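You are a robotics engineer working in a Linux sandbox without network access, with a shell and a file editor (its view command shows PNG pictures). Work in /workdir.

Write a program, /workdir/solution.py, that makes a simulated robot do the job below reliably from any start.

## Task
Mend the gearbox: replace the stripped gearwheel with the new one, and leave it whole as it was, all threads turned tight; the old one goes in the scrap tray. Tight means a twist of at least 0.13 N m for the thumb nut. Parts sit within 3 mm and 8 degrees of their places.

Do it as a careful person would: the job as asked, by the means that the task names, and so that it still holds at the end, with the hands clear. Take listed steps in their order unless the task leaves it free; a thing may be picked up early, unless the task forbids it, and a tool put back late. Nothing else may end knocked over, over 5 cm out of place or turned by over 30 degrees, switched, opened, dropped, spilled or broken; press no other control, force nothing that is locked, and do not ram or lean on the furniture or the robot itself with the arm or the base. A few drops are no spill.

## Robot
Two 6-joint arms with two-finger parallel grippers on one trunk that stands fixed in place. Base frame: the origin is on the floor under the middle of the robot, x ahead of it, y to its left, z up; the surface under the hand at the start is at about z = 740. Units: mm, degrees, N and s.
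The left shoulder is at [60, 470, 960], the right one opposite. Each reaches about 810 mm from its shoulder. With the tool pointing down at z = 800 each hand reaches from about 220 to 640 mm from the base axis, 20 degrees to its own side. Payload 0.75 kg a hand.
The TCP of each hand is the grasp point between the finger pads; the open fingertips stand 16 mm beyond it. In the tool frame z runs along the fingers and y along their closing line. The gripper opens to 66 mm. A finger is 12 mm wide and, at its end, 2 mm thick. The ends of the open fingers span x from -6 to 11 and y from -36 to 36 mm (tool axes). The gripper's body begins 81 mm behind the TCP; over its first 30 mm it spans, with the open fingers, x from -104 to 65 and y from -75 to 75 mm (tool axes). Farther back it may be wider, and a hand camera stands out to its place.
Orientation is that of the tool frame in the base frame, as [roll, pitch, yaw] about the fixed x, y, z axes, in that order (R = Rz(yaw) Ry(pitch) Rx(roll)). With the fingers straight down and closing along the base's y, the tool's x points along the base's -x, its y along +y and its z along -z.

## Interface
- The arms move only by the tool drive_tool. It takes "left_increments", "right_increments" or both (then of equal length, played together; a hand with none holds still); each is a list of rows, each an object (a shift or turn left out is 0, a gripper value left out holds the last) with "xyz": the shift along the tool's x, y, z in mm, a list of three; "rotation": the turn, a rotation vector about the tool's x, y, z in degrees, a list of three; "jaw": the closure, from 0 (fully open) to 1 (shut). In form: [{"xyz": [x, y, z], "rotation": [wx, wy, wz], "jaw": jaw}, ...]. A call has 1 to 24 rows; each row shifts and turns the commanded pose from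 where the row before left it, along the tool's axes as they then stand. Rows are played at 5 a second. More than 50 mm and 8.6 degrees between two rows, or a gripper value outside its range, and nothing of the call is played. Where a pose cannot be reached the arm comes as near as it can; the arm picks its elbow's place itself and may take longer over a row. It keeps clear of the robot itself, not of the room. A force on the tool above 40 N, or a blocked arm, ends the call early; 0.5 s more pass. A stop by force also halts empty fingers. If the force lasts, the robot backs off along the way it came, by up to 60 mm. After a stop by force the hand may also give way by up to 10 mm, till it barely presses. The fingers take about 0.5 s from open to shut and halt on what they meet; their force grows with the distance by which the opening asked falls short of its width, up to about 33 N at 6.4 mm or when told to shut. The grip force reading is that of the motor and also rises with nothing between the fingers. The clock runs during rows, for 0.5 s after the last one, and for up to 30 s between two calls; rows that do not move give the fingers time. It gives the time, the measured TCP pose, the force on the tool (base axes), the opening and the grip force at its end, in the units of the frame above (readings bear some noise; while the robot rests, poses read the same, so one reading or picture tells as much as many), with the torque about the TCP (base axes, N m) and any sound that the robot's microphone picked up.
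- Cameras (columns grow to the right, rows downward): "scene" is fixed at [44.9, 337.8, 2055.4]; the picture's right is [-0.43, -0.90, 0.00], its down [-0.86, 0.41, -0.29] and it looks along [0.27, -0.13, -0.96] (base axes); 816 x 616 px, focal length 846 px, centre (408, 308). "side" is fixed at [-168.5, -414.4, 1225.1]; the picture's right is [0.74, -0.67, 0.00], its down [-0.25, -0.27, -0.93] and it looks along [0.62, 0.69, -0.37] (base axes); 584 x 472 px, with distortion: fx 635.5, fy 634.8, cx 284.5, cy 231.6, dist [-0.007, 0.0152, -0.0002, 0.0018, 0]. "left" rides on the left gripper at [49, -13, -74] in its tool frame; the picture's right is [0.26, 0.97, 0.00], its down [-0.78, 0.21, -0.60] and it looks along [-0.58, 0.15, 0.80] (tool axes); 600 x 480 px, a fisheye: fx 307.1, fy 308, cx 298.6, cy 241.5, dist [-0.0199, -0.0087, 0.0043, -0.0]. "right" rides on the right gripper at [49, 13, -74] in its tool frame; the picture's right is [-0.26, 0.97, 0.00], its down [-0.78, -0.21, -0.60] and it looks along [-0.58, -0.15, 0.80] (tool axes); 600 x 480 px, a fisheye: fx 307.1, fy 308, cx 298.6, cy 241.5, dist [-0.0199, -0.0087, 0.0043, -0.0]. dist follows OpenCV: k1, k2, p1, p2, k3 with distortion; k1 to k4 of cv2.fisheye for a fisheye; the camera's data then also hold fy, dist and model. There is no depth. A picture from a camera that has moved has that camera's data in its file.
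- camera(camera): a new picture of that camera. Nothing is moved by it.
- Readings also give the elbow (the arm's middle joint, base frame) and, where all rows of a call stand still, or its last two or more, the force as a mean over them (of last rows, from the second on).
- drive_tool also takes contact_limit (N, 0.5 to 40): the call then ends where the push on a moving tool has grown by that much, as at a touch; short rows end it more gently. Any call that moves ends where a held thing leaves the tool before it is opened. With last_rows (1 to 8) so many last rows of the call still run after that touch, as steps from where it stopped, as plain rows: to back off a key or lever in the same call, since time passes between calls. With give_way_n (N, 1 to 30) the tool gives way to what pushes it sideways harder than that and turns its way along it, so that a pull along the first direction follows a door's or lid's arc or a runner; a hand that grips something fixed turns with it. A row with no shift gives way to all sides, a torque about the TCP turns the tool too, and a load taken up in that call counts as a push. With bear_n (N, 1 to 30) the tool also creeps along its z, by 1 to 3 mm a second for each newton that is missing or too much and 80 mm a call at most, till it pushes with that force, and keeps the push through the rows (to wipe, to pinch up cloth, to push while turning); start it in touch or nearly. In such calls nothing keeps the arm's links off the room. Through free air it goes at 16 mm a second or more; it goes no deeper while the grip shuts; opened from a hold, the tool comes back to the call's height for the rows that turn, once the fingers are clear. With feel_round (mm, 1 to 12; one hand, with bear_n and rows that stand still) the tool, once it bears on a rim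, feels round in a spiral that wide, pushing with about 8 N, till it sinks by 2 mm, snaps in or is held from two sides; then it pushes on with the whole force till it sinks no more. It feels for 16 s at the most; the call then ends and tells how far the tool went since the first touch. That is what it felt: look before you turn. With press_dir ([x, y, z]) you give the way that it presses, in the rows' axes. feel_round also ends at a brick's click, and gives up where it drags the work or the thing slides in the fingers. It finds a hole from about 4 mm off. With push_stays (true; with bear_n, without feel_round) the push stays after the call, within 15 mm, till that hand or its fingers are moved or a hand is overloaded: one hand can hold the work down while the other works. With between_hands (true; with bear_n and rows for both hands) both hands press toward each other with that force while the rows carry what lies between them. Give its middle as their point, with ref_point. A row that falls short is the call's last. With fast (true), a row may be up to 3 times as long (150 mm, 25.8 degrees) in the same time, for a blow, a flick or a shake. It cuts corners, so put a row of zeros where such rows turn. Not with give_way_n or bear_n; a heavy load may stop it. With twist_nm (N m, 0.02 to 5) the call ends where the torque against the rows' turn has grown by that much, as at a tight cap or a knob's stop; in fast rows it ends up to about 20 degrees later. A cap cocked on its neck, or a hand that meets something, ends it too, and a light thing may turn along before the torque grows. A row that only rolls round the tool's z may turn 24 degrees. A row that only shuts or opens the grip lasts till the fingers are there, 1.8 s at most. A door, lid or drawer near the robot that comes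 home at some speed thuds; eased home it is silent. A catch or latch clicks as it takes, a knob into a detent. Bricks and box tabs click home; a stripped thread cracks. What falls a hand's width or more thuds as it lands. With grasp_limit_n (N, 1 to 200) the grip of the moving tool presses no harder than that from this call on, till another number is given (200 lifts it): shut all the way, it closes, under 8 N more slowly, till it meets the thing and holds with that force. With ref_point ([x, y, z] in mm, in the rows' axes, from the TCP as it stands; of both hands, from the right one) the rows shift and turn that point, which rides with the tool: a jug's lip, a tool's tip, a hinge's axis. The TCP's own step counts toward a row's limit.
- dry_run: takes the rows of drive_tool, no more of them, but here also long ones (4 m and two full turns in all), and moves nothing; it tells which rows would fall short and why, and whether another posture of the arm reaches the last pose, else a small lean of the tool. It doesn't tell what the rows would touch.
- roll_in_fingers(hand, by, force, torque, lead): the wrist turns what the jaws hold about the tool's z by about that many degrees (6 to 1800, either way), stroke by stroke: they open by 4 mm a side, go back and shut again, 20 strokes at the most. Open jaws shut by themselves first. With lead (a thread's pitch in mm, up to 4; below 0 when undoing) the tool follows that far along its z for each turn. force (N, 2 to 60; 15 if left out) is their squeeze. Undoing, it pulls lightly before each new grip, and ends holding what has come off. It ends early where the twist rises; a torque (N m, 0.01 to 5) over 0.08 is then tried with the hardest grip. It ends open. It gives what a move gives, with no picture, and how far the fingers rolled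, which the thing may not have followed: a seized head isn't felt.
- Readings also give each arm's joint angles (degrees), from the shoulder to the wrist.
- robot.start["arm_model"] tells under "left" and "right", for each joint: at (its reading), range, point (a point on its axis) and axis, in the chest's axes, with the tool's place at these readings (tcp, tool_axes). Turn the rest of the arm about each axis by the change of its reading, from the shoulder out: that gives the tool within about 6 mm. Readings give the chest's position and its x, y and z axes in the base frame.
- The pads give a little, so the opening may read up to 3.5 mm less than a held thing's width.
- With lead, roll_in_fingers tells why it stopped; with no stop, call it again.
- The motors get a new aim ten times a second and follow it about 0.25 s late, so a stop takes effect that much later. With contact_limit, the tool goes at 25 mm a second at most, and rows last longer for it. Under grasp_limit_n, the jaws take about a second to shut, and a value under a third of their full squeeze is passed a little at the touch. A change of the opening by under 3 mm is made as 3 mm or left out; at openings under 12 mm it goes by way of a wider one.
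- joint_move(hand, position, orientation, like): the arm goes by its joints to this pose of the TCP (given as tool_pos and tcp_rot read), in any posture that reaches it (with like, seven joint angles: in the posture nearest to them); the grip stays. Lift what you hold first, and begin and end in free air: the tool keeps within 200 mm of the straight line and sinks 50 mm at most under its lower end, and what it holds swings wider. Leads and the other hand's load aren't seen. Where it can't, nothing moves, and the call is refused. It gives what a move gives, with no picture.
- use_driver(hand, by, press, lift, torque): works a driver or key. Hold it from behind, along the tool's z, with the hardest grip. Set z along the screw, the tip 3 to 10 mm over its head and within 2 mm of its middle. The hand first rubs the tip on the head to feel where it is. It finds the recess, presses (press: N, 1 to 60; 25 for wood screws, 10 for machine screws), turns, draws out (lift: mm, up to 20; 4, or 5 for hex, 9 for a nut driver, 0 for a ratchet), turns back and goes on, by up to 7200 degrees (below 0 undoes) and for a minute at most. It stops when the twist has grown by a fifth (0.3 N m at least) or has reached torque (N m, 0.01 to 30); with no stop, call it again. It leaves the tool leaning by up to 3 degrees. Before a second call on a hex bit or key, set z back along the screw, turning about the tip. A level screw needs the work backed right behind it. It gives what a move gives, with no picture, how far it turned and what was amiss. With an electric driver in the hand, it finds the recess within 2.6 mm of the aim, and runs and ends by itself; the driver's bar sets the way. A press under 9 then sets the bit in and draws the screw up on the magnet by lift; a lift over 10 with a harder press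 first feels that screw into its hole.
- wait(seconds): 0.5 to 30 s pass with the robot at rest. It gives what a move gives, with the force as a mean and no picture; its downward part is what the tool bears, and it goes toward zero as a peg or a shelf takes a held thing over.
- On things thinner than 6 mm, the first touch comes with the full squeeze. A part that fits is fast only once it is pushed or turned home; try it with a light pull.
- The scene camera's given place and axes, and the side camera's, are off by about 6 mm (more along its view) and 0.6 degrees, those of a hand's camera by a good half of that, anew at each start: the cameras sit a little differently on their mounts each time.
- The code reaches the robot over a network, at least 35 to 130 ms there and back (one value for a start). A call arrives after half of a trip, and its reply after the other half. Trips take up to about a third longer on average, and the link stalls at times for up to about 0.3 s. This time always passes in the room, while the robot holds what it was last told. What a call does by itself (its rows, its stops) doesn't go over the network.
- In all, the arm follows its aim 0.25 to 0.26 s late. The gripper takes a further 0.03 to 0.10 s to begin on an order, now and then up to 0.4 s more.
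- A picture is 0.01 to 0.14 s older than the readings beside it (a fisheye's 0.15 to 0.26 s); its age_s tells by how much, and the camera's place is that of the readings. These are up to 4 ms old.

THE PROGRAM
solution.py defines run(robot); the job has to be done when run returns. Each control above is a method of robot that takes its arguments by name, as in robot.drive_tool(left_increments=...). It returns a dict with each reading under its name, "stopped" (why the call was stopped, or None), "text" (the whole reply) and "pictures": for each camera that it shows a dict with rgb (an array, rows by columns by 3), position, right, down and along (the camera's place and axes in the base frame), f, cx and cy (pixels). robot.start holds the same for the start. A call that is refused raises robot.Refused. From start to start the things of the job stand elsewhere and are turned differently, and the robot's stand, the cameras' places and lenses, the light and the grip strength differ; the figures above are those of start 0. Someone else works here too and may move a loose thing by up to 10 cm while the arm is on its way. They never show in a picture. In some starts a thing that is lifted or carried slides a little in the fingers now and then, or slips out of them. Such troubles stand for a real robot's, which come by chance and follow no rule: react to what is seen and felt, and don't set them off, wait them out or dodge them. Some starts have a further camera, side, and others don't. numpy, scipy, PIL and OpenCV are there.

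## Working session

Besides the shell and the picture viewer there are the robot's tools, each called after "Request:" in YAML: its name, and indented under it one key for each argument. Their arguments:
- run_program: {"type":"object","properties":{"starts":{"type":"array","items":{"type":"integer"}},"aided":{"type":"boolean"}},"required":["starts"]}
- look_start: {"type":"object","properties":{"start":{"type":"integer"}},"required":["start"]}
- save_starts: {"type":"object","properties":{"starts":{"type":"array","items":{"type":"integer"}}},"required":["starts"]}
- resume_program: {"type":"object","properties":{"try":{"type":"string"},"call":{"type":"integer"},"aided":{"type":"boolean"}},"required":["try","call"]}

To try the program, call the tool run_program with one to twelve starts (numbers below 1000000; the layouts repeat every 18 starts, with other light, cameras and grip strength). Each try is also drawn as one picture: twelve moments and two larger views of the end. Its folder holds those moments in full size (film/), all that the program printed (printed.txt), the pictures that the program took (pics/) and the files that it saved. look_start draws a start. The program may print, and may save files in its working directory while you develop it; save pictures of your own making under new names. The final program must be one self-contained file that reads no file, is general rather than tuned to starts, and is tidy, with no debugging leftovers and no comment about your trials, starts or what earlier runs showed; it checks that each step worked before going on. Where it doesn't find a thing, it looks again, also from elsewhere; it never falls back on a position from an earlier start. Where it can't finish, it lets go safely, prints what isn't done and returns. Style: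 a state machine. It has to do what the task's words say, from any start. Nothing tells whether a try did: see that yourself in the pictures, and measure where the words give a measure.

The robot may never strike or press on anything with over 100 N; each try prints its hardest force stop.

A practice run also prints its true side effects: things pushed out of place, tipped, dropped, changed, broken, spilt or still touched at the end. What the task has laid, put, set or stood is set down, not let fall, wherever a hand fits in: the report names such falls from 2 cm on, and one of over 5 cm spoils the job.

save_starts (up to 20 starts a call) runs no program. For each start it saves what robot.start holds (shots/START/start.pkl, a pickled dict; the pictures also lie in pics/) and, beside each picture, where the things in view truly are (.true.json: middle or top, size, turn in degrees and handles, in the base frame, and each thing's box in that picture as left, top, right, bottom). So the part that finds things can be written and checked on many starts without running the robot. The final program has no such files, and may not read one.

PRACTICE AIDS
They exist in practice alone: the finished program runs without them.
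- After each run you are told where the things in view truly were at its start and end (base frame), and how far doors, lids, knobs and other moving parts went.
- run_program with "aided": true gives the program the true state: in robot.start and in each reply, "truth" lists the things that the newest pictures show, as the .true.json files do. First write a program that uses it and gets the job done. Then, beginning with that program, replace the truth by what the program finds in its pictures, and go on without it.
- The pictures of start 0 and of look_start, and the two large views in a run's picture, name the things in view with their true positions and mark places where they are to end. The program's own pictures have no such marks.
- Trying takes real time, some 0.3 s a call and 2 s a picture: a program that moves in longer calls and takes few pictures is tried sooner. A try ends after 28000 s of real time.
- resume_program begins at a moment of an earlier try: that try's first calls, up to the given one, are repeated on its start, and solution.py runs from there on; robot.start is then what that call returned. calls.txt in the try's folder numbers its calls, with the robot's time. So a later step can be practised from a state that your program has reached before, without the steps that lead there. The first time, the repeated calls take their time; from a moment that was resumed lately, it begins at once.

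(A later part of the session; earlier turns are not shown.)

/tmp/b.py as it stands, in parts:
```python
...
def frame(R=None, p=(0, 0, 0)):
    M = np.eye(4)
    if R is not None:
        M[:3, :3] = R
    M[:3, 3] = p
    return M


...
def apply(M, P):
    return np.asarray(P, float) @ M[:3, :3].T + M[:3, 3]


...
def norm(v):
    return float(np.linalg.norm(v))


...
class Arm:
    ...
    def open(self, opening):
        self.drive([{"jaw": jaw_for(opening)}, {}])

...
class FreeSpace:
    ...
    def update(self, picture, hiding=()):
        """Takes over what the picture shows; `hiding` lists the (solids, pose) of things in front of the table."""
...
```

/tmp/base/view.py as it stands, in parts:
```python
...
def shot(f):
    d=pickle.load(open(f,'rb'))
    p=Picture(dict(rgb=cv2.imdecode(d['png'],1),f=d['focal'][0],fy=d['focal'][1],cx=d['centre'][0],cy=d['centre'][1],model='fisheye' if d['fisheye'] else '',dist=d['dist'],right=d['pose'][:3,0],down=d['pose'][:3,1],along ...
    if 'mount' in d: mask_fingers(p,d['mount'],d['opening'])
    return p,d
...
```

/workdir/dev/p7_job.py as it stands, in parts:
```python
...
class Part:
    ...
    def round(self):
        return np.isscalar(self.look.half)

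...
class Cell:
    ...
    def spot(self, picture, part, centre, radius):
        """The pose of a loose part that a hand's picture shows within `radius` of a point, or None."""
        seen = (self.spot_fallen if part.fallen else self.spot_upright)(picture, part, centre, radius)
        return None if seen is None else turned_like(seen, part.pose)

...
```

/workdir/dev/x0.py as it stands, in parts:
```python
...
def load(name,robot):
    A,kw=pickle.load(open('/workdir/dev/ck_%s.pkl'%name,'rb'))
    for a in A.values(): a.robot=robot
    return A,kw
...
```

Request:
run_program:
  starts: [0,1,2,4,6,7,8,9,10,11]
  aided: true

```text
start 0: the program ran to its end; ended at 1106 s after 623 calls; force stops 0; side effects: none; picture: runs/064_start0/film.png
truly, at the start (base frame, mm): gearbox bed middle [357.0, 122.0, 799.0], turned -65.0 degrees; idler gear middle [350.0, 137.0, 809.0], turned -65.0 degrees; gearwheel middle [414.0, 327.0, 757.0], turned 135.0 degrees; bearing bar middle [357.0, 122.0, 831.0], turned -65.0 degrees; thumb nut middle [330.0, 178.0, 843.0], turned -65.0 degrees; thumb nut middle [383.0, 66.0, 843.0], turned -65.0 degrees; stripped gearwheel middle [364.0, 106.0, 817.0], turned -65.0 degrees; scrap top [445.0, -42.0, 753.0], turned 149.0 degrees; scrap tray middle [445.0, -42.0, 760.0], turned 149.0 degrees; gearbox work board middle [388.0, 107.0, 744.0], turned -81.0 degrees; blue club t-shirt middle [514.0, -415.0, 775.0], its own corners (two of the hem, then the upper outer ends) [[539.0, -474.0, 741.0], [491.0, -424.0, 741.0], [525.0, -309.0, 741.0], [553.0, -390.0, 741.0]], the middle of its top edge [536.0, -399.0, 817.0], 17% lying open
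truly, at the end (base frame, mm): gearbox bed middle [356.0, 117.0, 799.0], turned -65.0 degrees; idler gear middle [349.0, 133.0, 809.0], turned -65.0 degrees; gearwheel middle [414.0, 327.0, 757.0], turned 136.0 degrees; bearing bar middle [389.0, 501.0, 745.0], turned 7.0 degrees; thumb nut middle [469.0, 410.0, 747.0], turned -150.0 degrees; thumb nut middle [529.0, 430.0, 747.0], turned -114.0 degrees; stripped gearwheel middle [364.0, 102.0, 817.0], turned -65.0 degrees; scrap top [445.0, -42.0, 753.0], turned 149.0 degrees; blue club t-shirt middle [514.0, -415.0, 775.0], its own corners (two of the hem, then the upper outer ends) [[539.0, -474.0, 741.0], [491.0, -424.0, 741.0], [525.0, -309.0, 741.0], [553.0, -390.0, 741.0]], the middle of its top edge [536.0, -399.0, 817.0], 17% lying open; tape measure middle [700.0, 604.0, 773.0], turned -115.0 degrees; gearbox work board middle [388.0, 107.0, 744.0], turned -81.0 degrees
0 bar [(831.0, 0)] -> [(745.0, 0)] 33 calls 
1 bar [(852.0, 21)] -> [(745.0, 0)] 37 calls 
While taking the bearing bar off: the bearing bar sticks to the gearbox.
2 bar [(845.0, 9)] -> [(745.0, 0)] 57 calls 
3 bar [(845.0, 10)] -> [(745.0, 0)] 36 calls 
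While taking the bearing bar off: the bearing bar sticks to the gearbox.
4 bar [(852.0, 26)] -> [(745.0, 0)] 91 calls 
5 bar [(845.0, 12)] -> [(745.0, 0)] 55 calls

start 1: the program ran to its end; ended at 1252 s after 717 calls; force stops 1, the hardest at 40 N; side effects: none; picture: runs/064_start1/film.png
truly, at the start (base frame, mm): gearbox bed middle [343.0, 23.0, 799.0], turned -62.0 degrees; idler gear middle [335.0, 38.0, 809.0], turned -62.0 degrees; gearwheel middle [495.0, 170.0, 753.0], turned -170.0 degrees; bearing bar middle [343.0, 23.0, 831.0], turned -62.0 degrees; thumb nut middle [314.0, 78.0, 843.0], turned -62.0 degrees; thumb nut middle [372.0, -32.0, 843.0], turned -62.0 degrees; stripped gearwheel middle [351.0, 8.0, 817.0], turned -62.0 degrees; scrap top [419.0, -137.0, 753.0], turned -113.0 degrees; scrap tray middle [419.0, -137.0, 760.0], turned -113.0 degrees; gearbox work board middle [389.0, 4.0, 744.0], turned -78.0 degrees; gearbox leaflet middle [719.0, -9.0, 873.0], turned -91.0 degrees
truly, at the end (base frame, mm): gearbox bed middle [331.0, 63.0, 799.0], turned -62.0 degrees; idler gear middle [323.0, 78.0, 809.0], turned -62.0 degrees; gearwheel middle [494.0, 410.0, 748.0], turned -83.0 degrees; bearing bar middle [333.0, 465.0, 745.0], turned -4.0 degrees; thumb nut middle [450.0, 311.0, 747.0], turned -109.0 degrees; thumb nut middle [445.0, 481.0, 747.0], turned -111.0 degrees; stripped gearwheel middle [339.0, 48.0, 817.0], turned -63.0 degrees; scrap top [419.0, -137.0, 753.0], turned -113.0 degrees; blue club t-shirt middle [514.0, -465.0, 775.0], its own corners (two of the hem, then the upper outer ends) [[538.0, -525.0, 741.0], [491.0, -474.0, 741.0], [525.0, -359.0, 741.0], [553.0, -440.0, 741.0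]], the middle of its top edge [536.0, -449.0, 817.0], 17% lying open; tape measure middle [700.0, 554.0, 773.0], turned -115.0 degrees; scrap tray middle [419.0, -137.0, 760.0], turned -113.0 degrees
While taking the bearing bar off: the bearing bar sticks to the gearbox.
While taking the bearing bar off: the bearing bar sticks to the gearbox.
0 bar [(846.0, 10)] -> [(745.0, 0)] 89 calls 
1 bar [(845.0, 12)] -> [(745.0, 0)] 54 calls 
While taking the bearing bar off: the bearing bar sticks to the gearbox.
While taking the bearing bar off: the bearing bar sticks to the gearbox.
2 bar [(845.0, 10)] -> [(745.0, 0)] 104 calls 
3 bar [(831.0, 0)] -> [(745.0, 0)] 31 calls 
4 bar [(754.0, 0)] -> [(745.0, 0)] 37 calls 
!! 699 stopped in row 11 (left hand): the force on the tool passed its limit at 40 N (the reading []
While taking the bearing bar off: the left arm was stopped: stopped in row 11 (left hand): the force on the tool passed its limit at 40 N (the readings are from after the stop); the commanded pose is now the measured one.
5 bar [(852.0, 23)] -> [(745.0, 0)] 64 calls

start 2: the program ran to its end; ended at 1008 s after 594 calls; force stops 0; side effects: none; picture: runs/064_start2/film.png
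truly, at the start (base frame, mm): gearbox bed middle [351.0, 24.0, 799.0], turned -75.0 degrees; idler gear middle [346.0, 41.0, 809.0], turned -75.0 degrees; gearwheel middle [490.0, 141.0, 757.0], turned -158.0 degrees; bearing bar middle [351.0, 24.0, 831.0], turned -75.0 degrees; thumb nut middle [334.0, 84.0, 843.0], turned -75.0 degrees; thumb nut middle [367.0, -35.0, 843.0], turned -75.0 degrees; stripped gearwheel middle [355.0, 8.0, 817.0], turned -75.0 degrees; scrap top [417.0, -156.0, 753.0], turned -91.0 degrees; scrap tray middle [417.0, -156.0, 760.0], turned -91.0 degrees; gearbox work board middle [381.0, 13.0, 744.0], turned -91.0 degrees
truly, at the end (base frame, mm): gearbox bed middle [329.0, 59.0, 799.0], turned -77.0 degrees; idler gear middle [325.0, 75.0, 809.0], turned -77.0 degrees; gearwheel middle [491.0, 141.0, 757.0], turned -158.0 degrees; bearing bar middle [379.0, 422.0, 745.0], turned 172.0 degrees; thumb nut middle [420.0, 305.0, 747.0], turned -96.0 degrees; thumb nut middle [301.0, 314.0, 747.0], turned -76.0 degrees; stripped gearwheel middle [333.0, 42.0, 817.0], turned -77.0 degrees; scrap top [417.0, -156.0, 753.0], turned -91.0 degrees; tape measure middle [650.0, 554.0, 773.0], turned -115.0 degrees; blue club t-shirt middle [464.0, -465.0, 775.0], its own corners (two of the hem, then the upper outer ends) [[488.0, -525.0, 741.0], [441.0, -474.0, 741.0], [475.0, -359.0, 741.0], [503.0, -440.0, 741.0]], the middle of its top edge [486.0, -449.0, 817.0], 17% lying open; enamel mug middle [750.0, 464.0, 780.0], turned -40.0 degrees; glue bottle middle [770.0, 564.0, 827.0], turned -80.0 degrees; gearbox leaflet middle [665.0, 92.0, 873.0], turned -95.0 degrees; gearbox work board middle [381.0, 13.0, 744.0], turned -91.0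 degrees; scrap tray middle [417.0, -156.0, 760.0], turned -91.0 degrees
0 bar [(831.0, 0)] -> [(745.0, 0)] 31 calls 
1 bar [(831.0, 0)] -> [(745.0, 0)] 31 calls 
2 bar [(845.0, 12)] -> [(745.0, 0)] 59 calls 
3 bar [(831.0, 0)] -> [(745.0, 0)] 31 calls 
While taking the bearing bar off: the bearing bar sticks to the gearbox.
4 bar [(845.0, 12)] -> [(745.0, 0)] 66 calls 
While taking the bearing bar off: the fingers have missed the bearing bar.
5 bar [(752.0, 10)] -> [(745.0, 0)] 64 calls

start 4: the program ran to its end; ended at 1083 s after 613 calls; force stops 2, the hardest at 40 N; side effects: none; picture: runs/064_start4/film.png
truly, at the start (base frame, mm): gearbox bed middle [390.0, 69.0, 799.0], turned -71.0 degrees; idler gear middle [385.0, 85.0, 809.0], turned -71.0 degrees; gearwheel middle [512.0, 254.0, 757.0], turned -129.0 degrees; bearing bar middle [390.0, 69.0, 831.0], turned -71.0 degrees; thumb nut middle [371.0, 128.0, 843.0], turned -71.0 degrees; thumb nut middle [410.0, 10.0, 843.0], turned -71.0 degrees; stripped gearwheel middle [396.0, 53.0, 817.0], turned -71.0 degrees; scrap top [479.0, -106.0, 753.0], turned -83.0 degrees; scrap tray middle [479.0, -106.0, 760.0], turned -83.0 degrees; gearbox work board middle [419.0, 56.0, 744.0], turned -83.0 degrees
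truly, at the end (base frame, mm): gearbox bed middle [363.0, 99.0, 799.0], turned -73.0 degrees; idler gear middle [359.0, 115.0, 809.0], turned -74.0 degrees; gearwheel middle [513.0, 253.0, 757.0], turned -129.0 degrees; bearing bar middle [385.0, 524.0, 745.0], turned 10.0 degrees; thumb nut middle [459.0, 353.0, 747.0], turned -151.0 degrees; thumb nut middle [490.0, 447.0, 747.0], turned -122.0 degrees; stripped gearwheel middle [368.0, 82.0, 817.0], turned -74.0 degrees; scrap top [479.0, -106.0, 753.0], turned -83.0 degrees; blue club t-shirt middle [564.0, -465.0, 775.0], its own corners (two of the hem, then the upper outer ends) [[588.0, -525.0, 741.0], [541.0, -474.0, 741.0], [575.0, -359.0, 741.0], [603.0, -440.0, 741.0]], the middle of its top edge [586.0, -449.0, 817.0], 17% lying open; tape measure middle [750.0, 554.0, 773.0], turned -115.0 degrees
0 bar [(846.0, 10)] -> [(745.0, 0)] 37 calls 
1 bar [(845.0, 12)] -> [(745.0, 0)] 38 calls 
2 bar [(845.0, 11)] -> [(745.0, 0)] 47 calls 
3 bar [(845.0, 11)] -> [(745.0, 0)] 43 calls 
4 bar [(831.0, 0)] -> [(745.0, 0)] 31 calls 
!! 581 stopped in row 9 (left hand): the force on the tool passed its limit at 40 N (the readings []
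While taking the bearing bar off: the left arm was stopped: stopped in row 9 (left hand): the force on the tool passed its limit at 40 N (the readings are from after the stop); the commanded pose is now the measured one.
!! 595 stopped in row 8 (left hand): the force on the tool passed its limit at 40 N (the readings []
While taking the bearing bar off: the left arm was stopped: stopped in row 8 (left hand): the force on the tool passed its limit at 40 N (the readings are from after the stop); the commanded pose is now the measured one.
5 bar [(852.0, 26)] -> [(745.0, 0)] 89 calls

start 6: the program ran to its end; ended at 1493 s after 759 calls; force stops 0; side effects: gb bridge is still touched; picture: runs/064_start6/film.png
truly, at the start (base frame, mm): gearbox bed middle [466.0, 35.0, 799.0], turned -96.0 degrees; idler gear middle [467.0, 52.0, 809.0], turned -96.0 degrees; gearwheel middle [356.0, 112.0, 757.0], turned -20.0 degrees; bearing bar middle [466.0, 35.0, 831.0], turned -96.0 degrees; thumb nut middle [472.0, 97.0, 843.0], turned -96.0 degrees; thumb nut middle [459.0, -26.0, 843.0], turned -96.0 degrees; stripped gearwheel middle [464.0, 18.0, 817.0], turned -96.0 degrees; scrap top [442.0, -119.0, 753.0], turned -114.0 degrees; scrap tray middle [442.0, -119.0, 760.0], turned -114.0 degrees; gearbox work board middle [426.0, 32.0, 744.0], turned -98.0 degrees
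truly, at the end (base frame, mm): gearbox bed middle [365.0, 4.0, 799.0], turned -129.0 degrees; idler gear middle [376.0, 18.0, 809.0], turned -129.0 degrees; gearwheel middle [499.0, 430.0, 748.0], turned -23.0 degrees; bearing bar middle [428.0, 66.0, 878.0], turned 54.0 degrees; thumb nut middle [462.0, 314.0, 747.0], turned -154.0 degrees; thumb nut middle [436.0, 490.0, 747.0], turned -86.0 degrees; stripped gearwheel middle [355.0, -9.0, 817.0], turned -124.0 degrees; scrap top [412.0, -157.0, 753.0], turned -110.0 degrees; gearbox work board middle [386.0, -8.0, 744.0], turned -95.0 degrees; scrap tray middle [412.0, -157.0, 760.0], turned -110.0 degrees; blue club t-shirt middle [564.0, -465.0, 775.0], its own corners (two of the hem, then the upper outer ends) [[588.0, -525.0, 741.0], [541.0, -474.0, 741.0], [575.0, -359.0, 741.0], [603.0, -440.0, 741.0]], the middle of its top edge [586.0, -449.0, 817.0], 17% lying open; gearbox leaflet middle [781.0, 115.0, 873.0], turned -99.0 degrees
While drawing the gearbox within reach: the new gearwheel is not where it was.
0 bar [(845.0, 10)] -> [(745.0, 0)] 38 calls 
While taking the bearing bar off: the left arm does not find the bearing bar within its reach.
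While fetching a part with the other arm: the gearbox is not where it was.
While taking the bearing bar off: the left arm does not find the bearing bar within its reach.
While fetching a part with the other arm: the gearbox is not where it was.
While taking the bearing bar off: the left arm does not find the bearing bar within its reach.
While fetching a part with the other arm: the gearbox cannot be found.
1 bar [(852.0, 23)] -> [(745.0, 0)] 307 calls 
!! 656 stopped in row 8 (left hand): the held thing left the tool; the commanded pose is now the  []
While taking the bearing bar off: the left arm was stopped: stopped in row 8 (left hand): the held thing left the tool; the commanded pose is now the measured one.
While taking the bearing bar off: the bearing bar stood on a narrow side.
2 bar [(831.0, 0)] -> [] 95 calls 
before drop: the gearbox is not where it was
before drop: the gearbox is not where it was
before drop: the gearbox is not where it was

start 7: the program ran to its end; ended at 1707 s after 895 calls; force stops 0; side effects: none; picture: runs/064_start7/film.png
truly, at the start (base frame, mm): gearbox bed middle [347.0, 99.0, 799.0], turned -55.0 degrees; idler gear middle [337.0, 112.0, 809.0], turned -55.0 degrees; gearwheel middle [501.0, 230.0, 757.0], turned -21.0 degrees; bearing bar middle [347.0, 99.0, 831.0], turned -55.0 degrees; thumb nut middle [311.0, 149.0, 843.0], turned -55.0 degrees; thumb nut middle [383.0, 48.0, 843.0], turned -55.0 degrees; stripped gearwheel middle [357.0, 85.0, 817.0], turned -55.0 degrees; scrap top [341.0, -84.0, 753.0], turned 92.0 degrees; scrap tray middle [341.0, -84.0, 760.0], turned 92.0 degrees; gearbox work board middle [352.0, 70.0, 744.0], turned -101.0 degrees; gearbox leaflet middle [696.0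, 15.0, 873.0], turned -96.0 degrees
truly, at the end (base frame, mm): 
While taking the bearing bar off: the bearing bar sticks to the gearbox.
0 bar [(845.0, 10)] -> [(745.0, 0)] 92 calls 
1 bar [(754.0, 0)] -> [(745.0, 0)] 38 calls 
While taking the bearing bar off: the bearing bar sticks to the gearbox.
While taking the bearing bar off: the bearing bar is not where it was.
2 bar [(845.0, 12)] -> [(745.0, 0)] 98 calls 
While taking the bearing bar off: the bearing bar is not where it was.
While taking the bearing bar off: the fingers have missed the bearing bar.
While taking the bearing bar off: the fingers have missed the bearing bar.
3 bar [(852.0, 26)] -> [(745.0, 180)] 105 calls 
While taking the bearing bar off: the bearing bar is not where it was.
4 bar [(754.0, 180)] -> [(745.0, 180)] 52 calls 
While taking the bearing bar off: the left arm does not find the bearing bar within its reach.
While fetching a part with the other arm: the bearing bar has not come down to the surface.
5 bar [(855.0, 180)] -> [] 194 calls

start 8: the program ran to its end; ended at 1915 s after 885 calls; force stops 0; side effects: none; picture: runs/064_start8/film.png
truly, at the start (base frame, mm): gearbox bed middle [427.0, 67.0, 799.0], turned -89.0 degrees; idler gear middle [427.0, 84.0, 809.0], turned -89.0 degrees; gearwheel middle [412.0, 219.0, 757.0], turned -49.0 degrees; bearing bar middle [427.0, 67.0, 831.0], turned -89.0 degrees; thumb nut middle [426.0, 129.0, 843.0], turned -89.0 degrees; thumb nut middle [429.0, 5.0, 843.0], turned -89.0 degrees; stripped gearwheel middle [428.0, 50.0, 817.0], turned -89.0 degrees; scrap top [472.0, -93.0, 753.0], turned 166.0 degrees; gearbox work board middle [430.0, 40.0, 744.0], turned -92.0 degrees; scrap tray middle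 [472.0, -93.0, 760.0], turned 166.0 degrees
truly, at the end (base frame, mm): gearbox bed middle [386.0, 82.0, 799.0], turned -113.0 degrees; idler gear middle [393.0, 98.0, 809.0], turned -113.0 degrees; gearwheel middle [497.0, 435.0, 748.0], turned 116.0 degrees; bearing bar middle [388.0, 84.0, 855.0], turned -111.0 degrees; thumb nut middle [433.0, 336.0, 747.0], turned -138.0 degrees; thumb nut middle [298.0, 328.0, 747.0], turned -134.0 degrees; stripped gearwheel middle [379.0, 66.0, 817.0], turned -114.0 degrees; scrap top [472.0, -93.0, 753.0], turned 166.0 degrees; blue club t-shirt middle [514.0, -415.0, 775.0], its own corners (two of the hem, then the upper outer ends) [[538.0, -475.0, 741.0], [491.0, -424.0, 741.0], [525.0, -309.0, 741.0], [553.0, -390.0, 741.0]], the middle of its top edge [536.0, -399.0, 817.0], 17% lying open
0 bar [(845.0, 10)] -> [(745.0, 0)] 34 calls 
While taking the bearing bar off: the bearing bar sticks to the gearbox.
While taking the bearing bar off: the bearing bar sticks to the gearbox.
1 bar [(845.0, 10)] -> [(745.0, 0)] 102 calls 
While taking the bearing bar off: the left arm does not find the bearing bar within its reach.
While fetching a part with the other arm: the gearbox is not where it was.
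While taking the bearing bar off: the left arm does not find the bearing bar within its reach.
While fetching a part with the other arm: the gearbox cannot be found.
While taking the bearing bar off: the left arm does not find the bearing bar within its reach.
While fetching a part with the other arm: the gearbox cannot be found.
While taking the bearing bar off: the left arm does not find the bearing bar within its reach.
While fetching a part with the other arm: the gearbox is not where it was.
While taking the bearing bar off: the left arm does not find the bearing bar within its reach.
While fetching a part with the other arm: the gearbox cannot be found.
Not done: taking the bearing bar off; putting the stripped gearwheel in the scrap tray; fitting the new gearwheel; fitting the bearing bar; screwing the thumb nuts tight; checking the mended gearbox; putting the gearbox back.
2 bar [(855.0, 0)] -> [(855.0, 0)] 460 calls LOST

start 9: the program ran to its end; ended at 889 s after 508 calls; force stops 0; side effects: gb bridge is still touched; picture: runs/064_start9/film.png
truly, at the start (base frame, mm): gearbox bed middle [402.0, 69.0, 799.0], turned -81.0 degrees; idler gear middle [400.0, 86.0, 809.0], turned -81.0 degrees; gearwheel middle [550.0, 230.0, 757.0], turned 35.0 degrees; bearing bar middle [402.0, 69.0, 831.0], turned -81.0 degrees; thumb nut middle [393.0, 130.0, 843.0], turned -81.0 degrees; thumb nut middle [411.0, 8.0, 843.0], turned -81.0 degrees; stripped gearwheel middle [405.0, 52.0, 817.0], turned -81.0 degrees; scrap top [457.0, -85.0, 753.0], turned -96.0 degrees; scrap tray middle [457.0, -85.0, 760.0], turned -96.0 degrees; gearbox work board middle [434.0, 86.0, 744.0], turned -96.0 degrees; blue club t-shirt middle [514.0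, -415.0, 775.0], its own corners (two of the hem, then the upper outer ends) [[538.0, -475.0, 741.0], [491.0, -424.0, 741.0], [525.0, -309.0, 741.0], [553.0, -390.0, 741.0]], the middle of its top edge [536.0, -399.0, 817.0], 17% lying open
truly, at the end (base frame, mm): gearbox bed middle [359.0, 91.0, 799.0], turned -91.0 degrees; idler gear middle [360.0, 108.0, 809.0], turned -89.0 degrees; gearwheel middle [550.0, 229.0, 757.0], turned 35.0 degrees; bearing bar middle [401.0, 106.0, 883.0], turned -79.0 degrees; thumb nut middle [501.0, 439.0, 747.0], turned -62.0 degrees; thumb nut middle [482.0, 381.0, 747.0], turned -60.0 degrees; stripped gearwheel middle [359.0, 74.0, 817.0], turned -89.0 degrees; scrap top [457.0, -85.0, 753.0], turned -96.0 degrees; gearbox work board middle [434.0, 86.0, 744.0], turned -96.0 degrees; scrap tray middle [457.0, -85.0, 760.0], turned -96.0 degrees; blue club t-shirt middle [514.0, -415.0, 775.0], its own corners (two of the hem, then the upper outer ends) [[538.0, -475.0, 741.0], [491.0, -424.0, 741.0], [525.0, -309.0, 741.0], [553.0, -390.0, 741.0]], the middle of its top edge [536.0, -399.0, 817.0], 17% lying open; gearbox leaflet middle [724.0, 116.0, 873.0], turned -82.0 degrees
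0 bar [(831.0, 0)] -> [(745.0, 0)] 31 calls 
1 bar [(845.0, 12)] -> [(745.0, 0)] 39 calls 
While taking the bearing bar off: the bearing bar sticks to the gearbox.
While taking the bearing bar off: the bearing bar sticks to the gearbox.
While taking the bearing bar off: the bearing bar sticks to the gearbox.
While taking the bearing bar off: the bearing bar sticks to the gearbox.
While taking the bearing bar off: the fingers have missed the bearing bar.
2 bar [(845.0, 11)] -> [(745.0, 0)] 163 calls 
before drop: the gearbox is not where it was
before drop: the gearbox is not where it was
before drop: the gearbox is not where it was

start 10: the program ran to its end; ended at 845 s after 499 calls; force stops 0; side effects: none; picture: runs/064_start10/film.png
truly, at the start (base frame, mm): gearbox bed middle [412.0, 80.0, 799.0], turned -68.0 degrees; idler gear middle [406.0, 96.0, 809.0], turned -68.0 degrees; gearwheel middle [543.0, 60.0, 757.0], turned -173.0 degrees; bearing bar middle [412.0, 80.0, 831.0], turned -68.0 degrees; thumb nut middle [389.0, 138.0, 843.0], turned -68.0 degrees; thumb nut middle [435.0, 23.0, 843.0], turned -68.0 degrees; stripped gearwheel middle [419.0, 65.0, 817.0], turned -68.0 degrees; scrap top [448.0, -94.0, 753.0], turned 33.0 degrees; scrap tray middle [448.0, -94.0, 760.0], turned 33.0 degrees; gearbox work board middle [431.0, 47.0, 744.0], turned -95.0 degrees; blue club t-shirt middle [514.0, -415.0, 775.0], its own corners (two of the hem, then the upper outer ends) [[538.0, -475.0, 741.0], [491.0, -424.0, 741.0], [525.0, -309.0, 741.0], [553.0, -390.0, 741.0]], the middle of its top edge [536.0, -399.0, 817.0], 17% lying open; gearbox leaflet middle [765.0, 44.0, 873.0], turned -86.0 degrees
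truly, at the end (base frame, mm): gearbox bed middle [368.0, 93.0, 799.0], turned -92.0 degrees; idler gear middle [368.0, 110.0, 809.0], turned -92.0 degrees; gearwheel middle [499.0, 418.0, 748.0], turned -109.0 degrees; bearing bar middle [390.0, 562.0, 745.0], turned -174.0 degrees; thumb nut middle [437.0, 334.0, 747.0], turned -114.0 degrees; thumb nut middle [498.0, 323.0, 747.0], turned -60.0 degrees; stripped gearwheel middle [367.0, 76.0, 817.0], turned -90.0 degrees; scrap top [448.0, -94.0, 753.0], turned 33.0 degrees; blue club t-shirt middle [514.0, -415.0, 775.0], its own corners (two of the hem, then the upper outer ends) [[538.0, -475.0, 741.0], [491.0, -424.0, 741.0], [525.0, -309.0, 741.0], [553.0, -390.0, 741.0]], the middle of its top edge [536.0, -399.0, 817.0], 17% lying open; tape measure middle [700.0, 604.0, 773.0], turned -115.0 degrees; enamel mug middle [800.0, 514.0, 780.0], turned -40.0 degrees
0 bar [(831.0, 0)] -> [(745.0, 0)] 31 calls 
While taking the bearing bar off: the bearing bar sticks to the gearbox.
1 bar [(845.0, 10)] -> [(745.0, 0)] 65 calls 
2 bar [(754.0, 0)] -> [(745.0, 0)] 39 calls 
3 bar [(846.0, 11)] -> [(745.0, 0)] 51 calls 
before drop: the bearing bar is not where it was
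before drop: the hand cannot get at the bearing bar

start 11: the program ran to its end; ended at 906 s after 523 calls; force stops 0; side effects: none; picture: runs/064_start11/film.png
truly, at the start (base frame, mm): gearbox bed middle [407.0, 74.0, 799.0], turned -104.0 degrees; idler gear middle [411.0, 91.0, 809.0], turned -104.0 degrees; gearwheel middle [510.0, 122.0, 757.0], turned -79.0 degrees; bearing bar middle [406.0, 74.0, 831.0], turned -104.0 degrees; thumb nut middle [422.0, 134.0, 843.0], turned -104.0 degrees; thumb nut middle [391.0, 14.0, 843.0], turned -104.0 degrees; stripped gearwheel middle [402.0, 58.0, 817.0], turned -104.0 degrees; scrap top [459.0, -111.0, 753.0], turned -93.0 degrees; scrap tray middle [459.0, -111.0, 760.0], turned -93.0 degrees; gearbox work board middle [428.0, 59.0, 744.0], turned -93.0 degrees; blue club t-shirt middle [514.0, -415.0, 775.0], its own corners (two of the hem, then the upper outer ends) [[538.0, -475.0, 741.0], [491.0, -424.0, 741.0], [525.0, -309.0, 741.0], [553.0, -390.0, 741.0]], the middle of its top edge [536.0, -399.0, 817.0], 17% lying open
truly, at the end (base frame, mm): gearbox bed middle [389.0, 82.0, 799.0], turned -113.0 degrees; idler gear middle [396.0, 97.0, 809.0], turned -113.0 degrees; gearwheel middle [510.0, 122.0, 757.0], turned -79.0 degrees; bearing bar middle [369.0, 457.0, 745.0], turned -1.0 degrees; thumb nut middle [487.0, 401.0, 747.0], turned -129.0 degrees; thumb nut middle [517.0, 348.0, 747.0], turned 160.0 degrees; stripped gearwheel middle [383.0, 66.0, 817.0], turned -113.0 degrees; scrap top [459.0, -111.0, 753.0], turned -93.0 degrees; blue club t-shirt middle [514.0, -415.0, 775.0], its own corners (two of the hem, then the upper outer ends) [[538.0,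 -475.0, 741.0], [491.0, -424.0, 741.0], [525.0, -309.0, 741.0], [553.0, -390.0, 741.0]], the middle of its top edge [536.0, -399.0, 817.0], 17% lying open; tape measure middle [700.0, 604.0, 773.0], turned -115.0 degrees; gearbox work board middle [428.0, 59.0, 744.0], turned -93.0 degrees; enamel mug middle [800.0, 514.0, 780.0], turned -40.0 degrees
0 bar [(845.0, 11)] -> [(745.0, 0)] 33 calls 
!! 265 stopped in row 2 (left hand): the held thing left the tool; the commanded pose is now the  []
before drop: the left arm was stopped: stopped in row 2 (left hand): the held thing left the tool; the commanded pose is now the measured one
2 bar [(831.0, 0)] -> [(745.0, 0)] 32 calls 
3 bar [(831.0, 0)] -> [(745.0, 0)] 32 calls 
4 bar [(845.0, 10)] -> [(745.0, 0)] 41 calls 
!! 490 stopped in row 10 (left hand): the held thing left the tool; the commanded pose is now the []
While taking the bearing bar off: the left arm was stopped: stopped in row 10 (left hand): the held thing left the tool; the commanded pose is now the measured one.
5 bar [(831.0, 0)] -> [(745.0, 0)] 51 calls
```

```bash
cd /workdir/runs; grep -a -v -E "^ +(fix|score)|parking" 064_start6/log.txt | awk '/DROP.*852/{f=1} f' | sed -e 's/array//g' -e "s/'gearwheel.*'bearing/'bearing/" -e "s/('thumb.*('scrap/('scrap/" | cut -c1-210 | awk '!/fallen/ || ++n<8' | head -90
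```

```text
DROP bearing bar [   2.59    1.73   32.49   -0.      0.   -179.19] [([411.0, 77.0, 852.0], 23)]
== RECOVER call 301 clock 515.00
  TRUE [('gearbox bed', [409.0, 79.0, 799.0], -126.0, 0), ('bearing bar', [411.0, 77.0, 852.0], 55.0, 23), ('scrap tray', [443.0, -119.0, 760.0], -114.0, 0)]
   LOST bearing bar [410.01  77.23 899.23]
   find box 0.62
   find box 0.61
   find box 0.74
   height bearing bar 2.25 0.43
== REMOVE_BAR call 310 clock 533.60
   fallen bearing bar [(0.61, ([444.,  91., 797.]), 17), (0.58, ([405.,  38., 798.]), 18), (0.56, ([406.,  38., 796.]), 18)]
   fallen bearing bar [(0.56, ([386.,  95., 792.]), 12), (0.53, ([370., 113., 771.]), 84), (0.52, ([370., 113., 772.]), 84)]
   fallen bearing bar [(0.62, ([285., -57., 801.]), 35), (0.57, ([419.,  74., 818.]), 17), (0.54, ([412.,  78., 834.]), 42)]
   fallen bearing bar [(0.6, ([427.,  38., 808.]), 41), (0.58, ([436.,  35., 795.]), 13), (0.51, ([456.,  17., 759.]), 89)]
   fallen bearing bar [(0.6, ([406.,  78., 835.]), 5), (0.54, ([410.,  82., 831.]), 8), (0.54, ([409.,  82., 832.]), 9)]
   fallen bearing bar [(0.59, ([454., 109., 804.]), 16), (0.58, ([411.,  49., 802.]), 15), (0.54, ([455., 107., 801.]), 24)]
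   fallen bearing bar [(0.62, ([430.,  71., 812.]), 21), (0.56, ([469.,  48., 757.]), 4), (0.46, ([270., -64., 769.]), 14)]
   STUDY failed [418.77  80.68 829.87]
TROUBLE the left arm does not find the bearing bar within its reach
== RECOVER call 359 clock 659.40
  TRUE [('gearbox bed', [409.0, 79.0, 799.0], -126.0, 0), ('bearing bar', [411.0, 77.0, 852.0], 55.0, 23), ('thumb nut', [462.0, 314.0, 747.0], -154.0, 0), ('thumb nut', [436.0, 490.0, 747.0], -86.0, 0), ('stri
== FETCH call 364 clock 664.20
   find box 0.43
   find box 0.36
   find box 0.55
   find box 0.55
   find box 0.48
   find box 0.32
   find box 0.72
   weak 0.47
TROUBLE the gearbox is not where it was
== RECOVER call 375 clock 699.20
  TRUE [('gearbox bed', [409.0, 79.0, 799.0], -126.0, 0), ('bearing bar', [411.0, 77.0, 852.0], 55.0, 23), ('scrap tray', [443.0, -119.0, 760.0], -114.0, 0)]
== REMOVE_BAR call 380 clock 703.20
   STUDY failed [281.83 -95.19 785.04]
TROUBLE the left arm does not find the bearing bar within its reach
== RECOVER call 438 clock 842.70
  TRUE [('gearbox bed', [409.0, 79.0, 799.0], -126.0, 0), ('bearing bar', [411.0, 77.0, 852.0], 55.0, 23), ('scrap tray', [443.0, -119.0, 760.0], -114.0, 0)]
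== FETCH call 443 clock 847.90
   find box 0.50
   find box 0.58
   find box 0.50
   find box 0.40
   find box 0.55
   find box 0.54
   find box 0.67
   weak 0.44
TROUBLE the gearbox is not where it was
== RECOVER call 454 clock 882.60
  TRUE [('gearbox bed', [409.0, 79.0, 799.0], -126.0, 0), ('bearing bar', [411.0, 77.0, 852.0], 55.0, 23), ('scrap tray', [443.0, -119.0, 760.0], -114.0, 0)]
== REMOVE_BAR call 459 clock 886.60
   STUDY failed [415.78  73.19 824.21]
   STUDY failed [283.09 -42.53 785.38]
TROUBLE the left arm does not find the bearing bar within its reach
== RECOVER call 526 clock 1051.50
  TRUE [('gearbox bed', [409.0, 79.0, 799.0], -126.0, 0), ('bearing bar', [411.0, 77.0, 852.0], 55.0, 23), ('scrap tray', [443.0, -119.0, 760.0], -114.0, 0)]
== FETCH call 531 clock 1056.20
   find box 0.48
   find box 0.54
   find box 0.51
   find box 0.43
   find box 0.54
   find box 0.55
   find box 0.65
   find box 0.65
   find box 0.34
   find box 0.39
TROUBLE the gearbox cannot be found
== RECOVER call 542 clock 1095.10
  TRUE [('gearbox bed', [409.0, 79.0, 799.0], -126.0, 0), ('bearing bar', [411.0, 77.0, 852.0], 55.0, 23), ('scrap tray', [443.0, -119.0, 760.0], -114.0, 0)]
== REMOVE_BAR call 547 clock 1103.00
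   spot left thumb nut 0.81 [-1.79  8.57  4.69  0.69  0.34 -0.  ]
   STUDY failed [377.18 106.25 760.5 ]
   grasp cost 154.18 -52 [132, 154, 194, 81, 80]
   closer 0.81 [ 2.44 -0.1   1.28 -0.45  1.34  0.28]
   closer 0.81 [ 0.42  0.41 -0.32  0.2  -1.4  -0.2 ]
   grasp bearing bar 77.23 0 [ 0.75 -0.25  0.8   0.24 -0.41  0.02]
   LIFTED bearing bar 38.01 0.42 0.05
   held 0.87 chg [ 0.93 -0.46  0.36  4.78  1.52  0.72] at [-50.3    0.18   9.95] 21.60
   held 0.85 chg [ 0.39 -0.32 -0.25  1.7   0.19  0.1 ] at [-49.9   -0.13   9.7 ] 21.60
   set down bearing bar -14.40 0 5.03 [ 1.73 -0.51  2.79 -0.41  0.24  0.44]
RESULT [([371.0, 392.0, 745.0], 0)]
   spot left thumb nut 0.87 [-5.28 -4.86 -8.29 -0.36 -0.14  0.  ]
   spot right thumb nut 0.81 [ -6.87   4.54  -0.47   0.51  -1.85 179.99]
   spot new gearwheel 0.81 [-5.56  4.48 -4.14  0.04  0.09  0.  ]
   grasp cost 11.26 0 [11]
   closer 0.86 [ 1.03  0.56  0.57  0.7  -0.16 -0.24]
   closer 0.81 [ 0.61 -0.41 -0.12 -0.17 -0.16 -0.09]
   grasp bearing bar -13.79 0 [ 0.07  0.34 -0.43 -0.18  0.02 -0.07]
   held 0.84 chg [-0.9   0.01  0.04  0.08  0.25 -0.16] at [ 0.25  0.1  16.72] 21.10
   held 0.84 chg [-0.02 -0.03  0.02  0.15  0.04  0.  ] at [ 0.23  0.07 16.74] 21.10
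```

```bash
cd /workdir/runs; for s in 0 1 2 7 8 9 10; do echo == $s; grep -a -E "DROP|grasp cost|LIFTED b|grasp bear" 064_start$s/log.txt | awk '/DROP/{f=1} f' | cut -c1-120 | awk '/DROP/{print $NF, $(NF-1); next} /grasp cost/{c=$0;next} /LIFTED/{print c, "|", $4,$5,$6}' | awk '$0 !~ /^0\)/' ; done | grep -v " 0 \[[0-9]*\] " | head -90
```

```text
== 0
21)] 852.0],
   grasp cost 129.96 0 [130, 130, 130, 130, 130] | 35.74 0.81 -0.12
9)] 845.0],
   grasp cost 56.82 52 [57, 57, 57, 57, 57] | 16.49 0.80 0.30
   grasp cost 73.10 52 [59, 59, 59, 65, 73] | 33.04 0.86 -0.69
10)] 845.0],
   grasp cost 29.83 -52 [30, 30, 30, 30, 30] | 34.86 0.73 -1.66
26)] 852.0],
   grasp cost 137.37 28 [137, 137, 137, 137, 153] | 36.30 0.81 36.21
   grasp cost 131.20 -28 [146, 197, 131, 164, 163] | 34.10 0.89 0.50
12)] 845.0],
   grasp cost 45.32 -52 [45, 45, 45, 45, 46] | 35.47 0.77 -1.59
== 1
10)] 846.0],
   grasp cost 44.82 52 [45, 45, 45, 45, 45] | 14.69 0.81 0.01
   grasp cost 107.56 52 [41, 41, 41, 59, 108] | 20.07 0.66 0.91
   grasp cost 53.99 52 [54, 54, 54, 54, 54] | 36.44 0.77 1.03
12)] 845.0],
   grasp cost 54.30 -52 [54, 54, 54, 54, 108] | 35.67 0.79 -1.92
10)] 845.0],
   grasp cost 17.37 52 [17, 17, 17, 17, 17] | 15.37 0.81 0.12
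   grasp cost 44.42 52 [14, 14, 14, 14, 44] | 15.89 0.80 0.08
   grasp cost 125.49 52 [71, 73, 71, 102, 125] | 35.61 0.80 0.45
23)] 852.0],
   grasp cost 96.25 -28 [98, 171, 96, 100, 96] | 35.42 0.92 0.87
== 2
12)] 845.0],
   grasp cost 22.00 -52 [22, 22, 22, 22, 22] | 34.80 0.69 -1.70
12)] 845.0],
   grasp cost 50.93 52 [51, 51, 51, 51, 51] | 15.29 0.80 0.44
   grasp cost 20.41 52 [16, 16, 16, 16, 20] | 35.69 0.79 2.22
10)] 752.0],
== 7
10)] 845.0],
   grasp cost 78.27 52 [77, 77, 77, 77, 78] | 14.56 0.80 0.37
   grasp cost 126.69 52 [81, 81, 81, 89, 127] | 37.33 0.82 0.97
12)] 845.0],
   grasp cost 34.87 52 [32, 33, 32, 40, 35] | 13.66 0.82 -0.40
   grasp cost 116.14 52 [79, 101, 79, 120, 116] | 36.29 0.86 -0.79
26)] 852.0],
180)] 754.0],
180)] 855.0],
   grasp cost 49.58 28 [58, 82, 71, 50, 89] | 32.04 0.73 -0.67
== 8
10)] 845.0],
   grasp cost 39.61 -52 [39, 40, 40, 39, 39] | 34.19 0.81 1.03
10)] 845.0],
   grasp cost 68.77 52 [69, 69, 69, 69, 69] | 14.41 0.80 0.62
   grasp cost 40.27 52 [20, 22, 19, 20, 40] | 25.85 0.41 23.21
   grasp cost 73.09 28 [73, 76, 73, 73, 82] | 33.98 0.42 0.17
== 9
12)] 845.0],
   grasp cost 52.35 -52 [52, 52, 52, 52, 52] | 35.80 0.67 -2.66
11)] 845.0],
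   grasp cost 53.58 52 [54, 58, 54, 54, 54] | 14.53 0.79 0.01
   grasp cost 47.59 52 [27, 27, 27, 27, 48] | 16.48 0.63 0.62
   grasp cost 94.84 52 [20, 20, 20, 20, 95] | 13.50 0.25 -0.93
   grasp cost 23.30 28 [22, 21, 21, 23, 158] | 14.52 0.22 15.15
   grasp cost 53.35 -52 [99, 53, 134, 29, 142] | 33.73 0.28 -1.74
== 10
10)] 845.0],
   grasp cost 32.05 52 [32, 32, 32, 32, 32] | 13.33 0.82 -0.08
   grasp cost 32.73 28 [16, 14, 14, 33, 57] | 35.82 0.80 0.13
11)] 846.0],
   grasp cost 14.94 52 [15, 15, 15, 15, 15] | 35.93 0.69 -2.69
```

```bash
cd /workdir/dev; cat t41.py; sed -n 1,60p view.py | head -40
```

```text
# side-lying bar in run 055_start144, from the program's own pictures
from t30 import *
import time,json,devlog,multiprocessing as mp
from PIL import Image
devlog.STATE.update(on=False,keep=False);cv2.setNumThreads(1)
def one(n):
    j=json.load(open('/workdir/runs/055_start144/pics/%03d_left.json'%n));j['rgb']=np.array(Image.open('/workdir/runs/055_start144/pics/%03d_left.png'%n).convert('RGB'))
    p=Picture(j);mask_fingers(p,designed_mount('left'),66)
    job=pickle.load(open(sorted(glob.glob('/workdir/runs/051_start2/ck_*_RE*.pkl'))[-1],'rb'))[0]
    job.box=frame(rot_z(-66),(354,120,749));job.board=frame(rot_z(-81),(388,106,749));bar=job.bar;bar.underside=BAR_UNDERSIDE;bar.mounted=False
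    c=np.array((360,460,740.)) if n>240 else np.array((400,160,749.));bar.pose=frame(p=c);out=[]
    for fallen in (False,True):
        bar.fallen=fallen;t0=time.time();M=job.spot(p,bar,c,220)
        out.append(None if M is None else (apply(M,(0,0,5)).round().tolist(),round(heading(M[:3,0])),round(tilt_of(M)),round(refine(p,bar.solids,M,M,[1]*6,(),(2,))[1],2),round(time.time()-t0,1)))
    return n,out
if __name__=='__main__':
    with mp.Pool(2) as P:
        for r in P.map(one,[213,217,221,223,249,251,253,256,258,260,264,266,271,273,277],1): print(*r)
from p8_states import *
import glob,sys,pickle
def shot(f):
    d=pickle.load(open(f,'rb'))
    p=Picture(dict(rgb=cv2.imdecode(d['png'],1),f=d['focal'][0],fy=d['focal'][1],cx=d['centre'][0],cy=d['centre'][1],model='fisheye' if d['fisheye'] else '',dist=d['dist'],right=d['pose'][:3,0],down=d['pose'][:3,1],along=d['pose'][:3,2],position=d['pose'][:3,3]))
    if 'mount' in d: mask_fingers(p,d['mount'],d['opening'])
    return p,d
def zoom(p,bodies=(),box=None,w=480,label=''):
    box=box or (0,0,p.width,p.height);k=w/(box[2]-box[0])
    im=cv2.resize(p.rgb[box[1]:box[3],box[0]:box[2]],None,fx=k,fy=k,interpolation=cv2.INTER_CUBIC)
    for i,(S,M) in enumerate(bodies):
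        rows=seen_outline(p,S,M,[b for j,b in enumerate(bodies) if j!=i]);u=outline_pixels(p,rows,M)[0]
        for x in u[p.shows(u)]: cv2.circle(im,tuple(np.round(((x-box[:2]+.5)*k-.5)*8).astype(int)),5,[(0,255,0),(255,0,255),(0,255,255)][i%3],-1,cv2.LINE_AA,3)
    cv2.putText(im,label,(4,16),0,.5,(255,255,255),1);return im
def sheet(ims,n=3,f='/tmp/a.png'):
    h=max(i.shape[0] for i in ims);ims=[np.pad(i,((0,h-i.shape[0]),(0,0),(0,0))) for i in ims];n=min(n,len(ims))
    ims=ims+[ims[0]*0]*(-len(ims)%n)
    cv2.imwrite(f,np.vstack([np.hstack(ims[i:i+n]) for i in range(0,len(ims),n)])[...,::-1])
def files(run): return sorted(glob.glob('/workdir/runs/%s/shots/*.pkl'%(run if '_' in run else run+'*')))
if __name__=='__main__':
    fs=files(sys.argv[1])
    if len(sys.argv)<3:print(' '.join(f.split('/')[-1][:-4] for f in fs))
    else:
        box=eval(sys.argv[3]) if len(sys.argv)>3 else None;ims=[]
        for i in eval(sys.argv[2]):
            f=fs[i-1 if i>0 else i];p,d=shot(f)
            ims.append(zoom(p,[(d['S'],d['M'])]+list(d.get('others',[])) if 'M' in d else (),box,label=f.split('/')[-1][:-4]))
        sheet(ims)
```

```bash
cd /workdir/dev; cat > t44.py <<'EOF'
# bar lying on the gearbox: search offline
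from view import *
import time,devlog,multiprocessing as mp
devlog.STATE.update(on=False,keep=False);cv2.setNumThreads(1)
job0=open(sorted(glob.glob('/workdir/runs/064_start2/ck_*_RE*.pkl'))[-1],'rb').read()
def one(f):
    p,d=shot(f);job=pickle.loads(job0)[0];job.box,job.board=d['box'],d['board'];bar=job.bar;bar.mounted=False;bar.fallen=True
    T=[t for t in d['T'] if t['name']=='bearing bar'][0];c=d['G'][:3,3];bar.pose=frame(job.box[:3,:3],c);t0=time.time()
    M=job.spot(p,bar,c,d['radius'])
    def err(M): return norm(apply(M,(0,0,5))-T['centre'])
    return f.split('/')[-3][4:]+'/'+f.split('/')[-1][:3],T['centre'][2],T['tilt'],d['radius'],None if M is None else round(err(M)),round(time.time()-t0,1)
if __name__=='__main__':
    fs=[]
    for f in sorted(glob.glob('/workdir/runs/06[34]_*/shots/*_fallen.pkl')):
        d=pickle.load(open(f,'rb'));T=[t for t in d['T'] or [] if t['name']=='bearing bar']
        if d['name']=='bearing bar' and T and T[0]['centre'][2]>840 and norm((d['G'][:3,3]-T[0]['centre'])[:2])<30: fs.append((T[0]['centre'][2]>849,f))
    a=[f for h,f in fs if h];b=[f for h,f in fs if not h];print(len(a),len(b))
    with mp.Pool(2) as P:
        for name,L in (('top',a[::max(1,len(a)//36)]),('hung',b[::max(1,len(b)//24)])):
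            R=P.map(one,L,1);e=[r[4] for r in R]
            print(name,'good',sum(x is not None and x<15 for x in e),'none',e.count(None),'wrong',sum(x is not None and x>=15 for x in e),'t',np.mean([r[5] for r in R]))
            print(' ',[r[:5] for r in R if r[4] is None or r[4]>=15][:14])
EOF
time timeout 560 python t44.py
```

```text
161 207multiprocessing.pool.RemoteTraceback: 
"""
Traceback (most recent call last):
  File "/workdir/dev/t44.py", line 7, in one
    p,d=shot(f);job=pickle.loads(job0)[0];job.box,job.board=d['box'],d['board'];bar=job.bar;bar.mounted=False;bar.fallen=True
                    ~~~~~~~~~~~~^^^^^^
AttributeError: Can't get attribute 'Refused' on <module '__main__' from '/workdir/dev/t44.py'>
"""

The above exception was the direct cause of the following exception:

Traceback (most recent call last):
  File "/workdir/dev/t44.py", line 20, in <module>
    R=P.map(one,L,1);e=[r[4] for r in R]
AttributeError: Can't get attribute 'Refused' on <module '__main__' from '/workdir/dev/t44.py'>

real	0m1.150s
user	0m1.114s
sys	0m0.308s
```

```bash
cd /workdir/dev; sed -i 's/^job0=/class Refused(Exception): pass\njob0=/' t44.py; time timeout 560 python t44.py; grep -n "def slide" -A32 p2_vision.py; grep -n "def locate" -A16 p2_vision.py
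```

```text
161 207
top good 2 none 33 wrong 6 t 2.075609756097561
  [('start0/092', 855.0, 180, 40, None), ('start5/094', 851.0, 29, 220, None), ('start5/098', 851.0, 29, 220, None), ('start5/103', 851.0, 29, 40, None), ('start0/126', 852.0, 26, 220, None), ('start0/135', 852.0, 26, 220, 48), ('start0/140', 852.0, 26, 40, 94), ('start0/144', 852.0, 26, 40, None), ('start1/171', 852.0, 23, 40, None), ('start1/175', 852.0, 23, 40, None), ('start4/153', 852.0, 22, 40, None), ('start4/157', 852.0, 22, 220, 26), ('start6/073', 852.0, 23, 220, None), ('start6/077', 852.0, 23, 220, None)]
hung good 4 none 19 wrong 3 t 1.8499999999999999
  [('start1/069', 846.0, 9, 220, 17), ('start10/058', 846.0, 10, 40, None), ('start2/092', 845.0, 11, 220, None), ('start4/082', 846.0, 171, 40, 16), ('start7/043', 845.0, 11, 40, None), ('start9/075', 845.0, 12, 220, None), ('start9/125', 846.0, 9, 220, None), ('start0/168', 845.0, 12, 40, None), ('start1/056', 846.0, 9, 40, None), ('start1/087', 845.0, 12, 40, None), ('start10/067', 845.0, 10, 220, None), ('start10/115', 846.0, 11, 220, None), ('start11/107', 845.0, 10, 40, None), ('start2/079', 845.0, 10, 220, None)]
240:def slide(picture, solids, pose, radius, others=()):
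241-    """Shifts a body across the view, by up to `radius` pixels, to where its outline meets most edges."""
242-    rows = seen_outline(picture, solids, pose, others)
243-    u, normal, _ = outline_pixels(picture, rows, pose)
244-    ok = picture.inside(u)
245-    if ok.sum() < 12:
246-        return 0.0, pose
247-    rows, u, normal = rows[ok], u[ok], normal[ok]
248-    maps = np.pad(picture.edge_maps(), ((0, 0), (radius, radius), (radius, radius)), constant_values=0.25)
249-    bins = np.round(np.arctan2(normal[:, 1], normal[:, 0]) / np.pi * 8).astype(int) % 8
250-    votes = np.zeros((2 * radius + 1, 2 * radius + 1), np.float32)
251-    for (x, y), k, w in zip(np.round(u).astype(int), bins, rows[:, 6]):
252-        votes += w * maps[k, y:y + 2 * radius + 1, x:x + 2 * radius + 1]
253-    row, col = np.unravel_index(votes.argmax(), votes.shape)
254-    X = apply(inv(picture.pose) @ pose, rows[:, :3])
255-    J = np.stack([(picture.pixels(X @ turn(e * 0.01).T) - u).ravel() / 0.01 for e in np.eye(3)], 1)
256-    swing = np.linalg.lstsq(J, np.tile((col - radius, row - radius), len(u)), rcond=None)[0]
257-    return votes.max() / rows[:, 6].sum(), picture.pose @ frame(turn(swing)) @ inv(picture.pose) @ pose
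258-
259-
260-def best_fit(fits):
261-    return max(fits, key=lambda fit: fit[1])
262-
263-
264-def locate(picture, solids, guess, spread, others=(), radius=0, yaws=(0,), heights=(0,), tries=3):
265-    """Best fit near a guess; with a radius, a coarse search comes first."""
266-    starts = []
267-    if radius:
268-        starts = [slide(picture, solids, guess @ frame(rot_z(yaw), (0, 0, dz)), radius, others)
269-                  for yaw in yaws for dz in heights]
270-        starts = [pose for _, pose in sorted(starts, key=lambda s: -s[0])[:tries]]
271-    return best_fit(refine(picture, solids, start, guess, spread, others) for start in [guess] + starts)
272-
264:def locate(picture, solids, guess, spread, others=(), radius=0, yaws=(0,), heights=(0,), tries=3):
265-    """Best fit near a guess; with a radius, a coarse search comes first."""
266-    starts = []
267-    if radius:
268-        starts = [slide(picture, solids, guess @ frame(rot_z(yaw), (0, 0, dz)), radius, others)
269-                  for yaw in yaws for dz in heights]
270-        starts = [pose for _, pose in sorted(starts, key=lambda s: -s[0])[:tries]]
271-    return best_fit(refine(picture, solids, start, guess, spread, others) for start in [guess] + starts)
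272-
273-
274-# ------------------------------------------------------------------ fingers
275-
276-# Silhouette edges of a finger in tool axes, y counted outward from its gripping face:
277-# the tip, the edge away from the camera and the outer ridge.
278-FINGER_EDGES = np.array([[(6.3, 0.3, 16.4), (-1.2, 0.3, 16.0)],
279-                         [(-2.8, 0.5, 13.9), (-20.8, 5.3, -35.9)],
280-                         [(8.0, 2.6, 14.0), (16.0, 19.3, -24.7)]])
real	1m8.664s
user	2m13.214s
sys	0m0.799s
```

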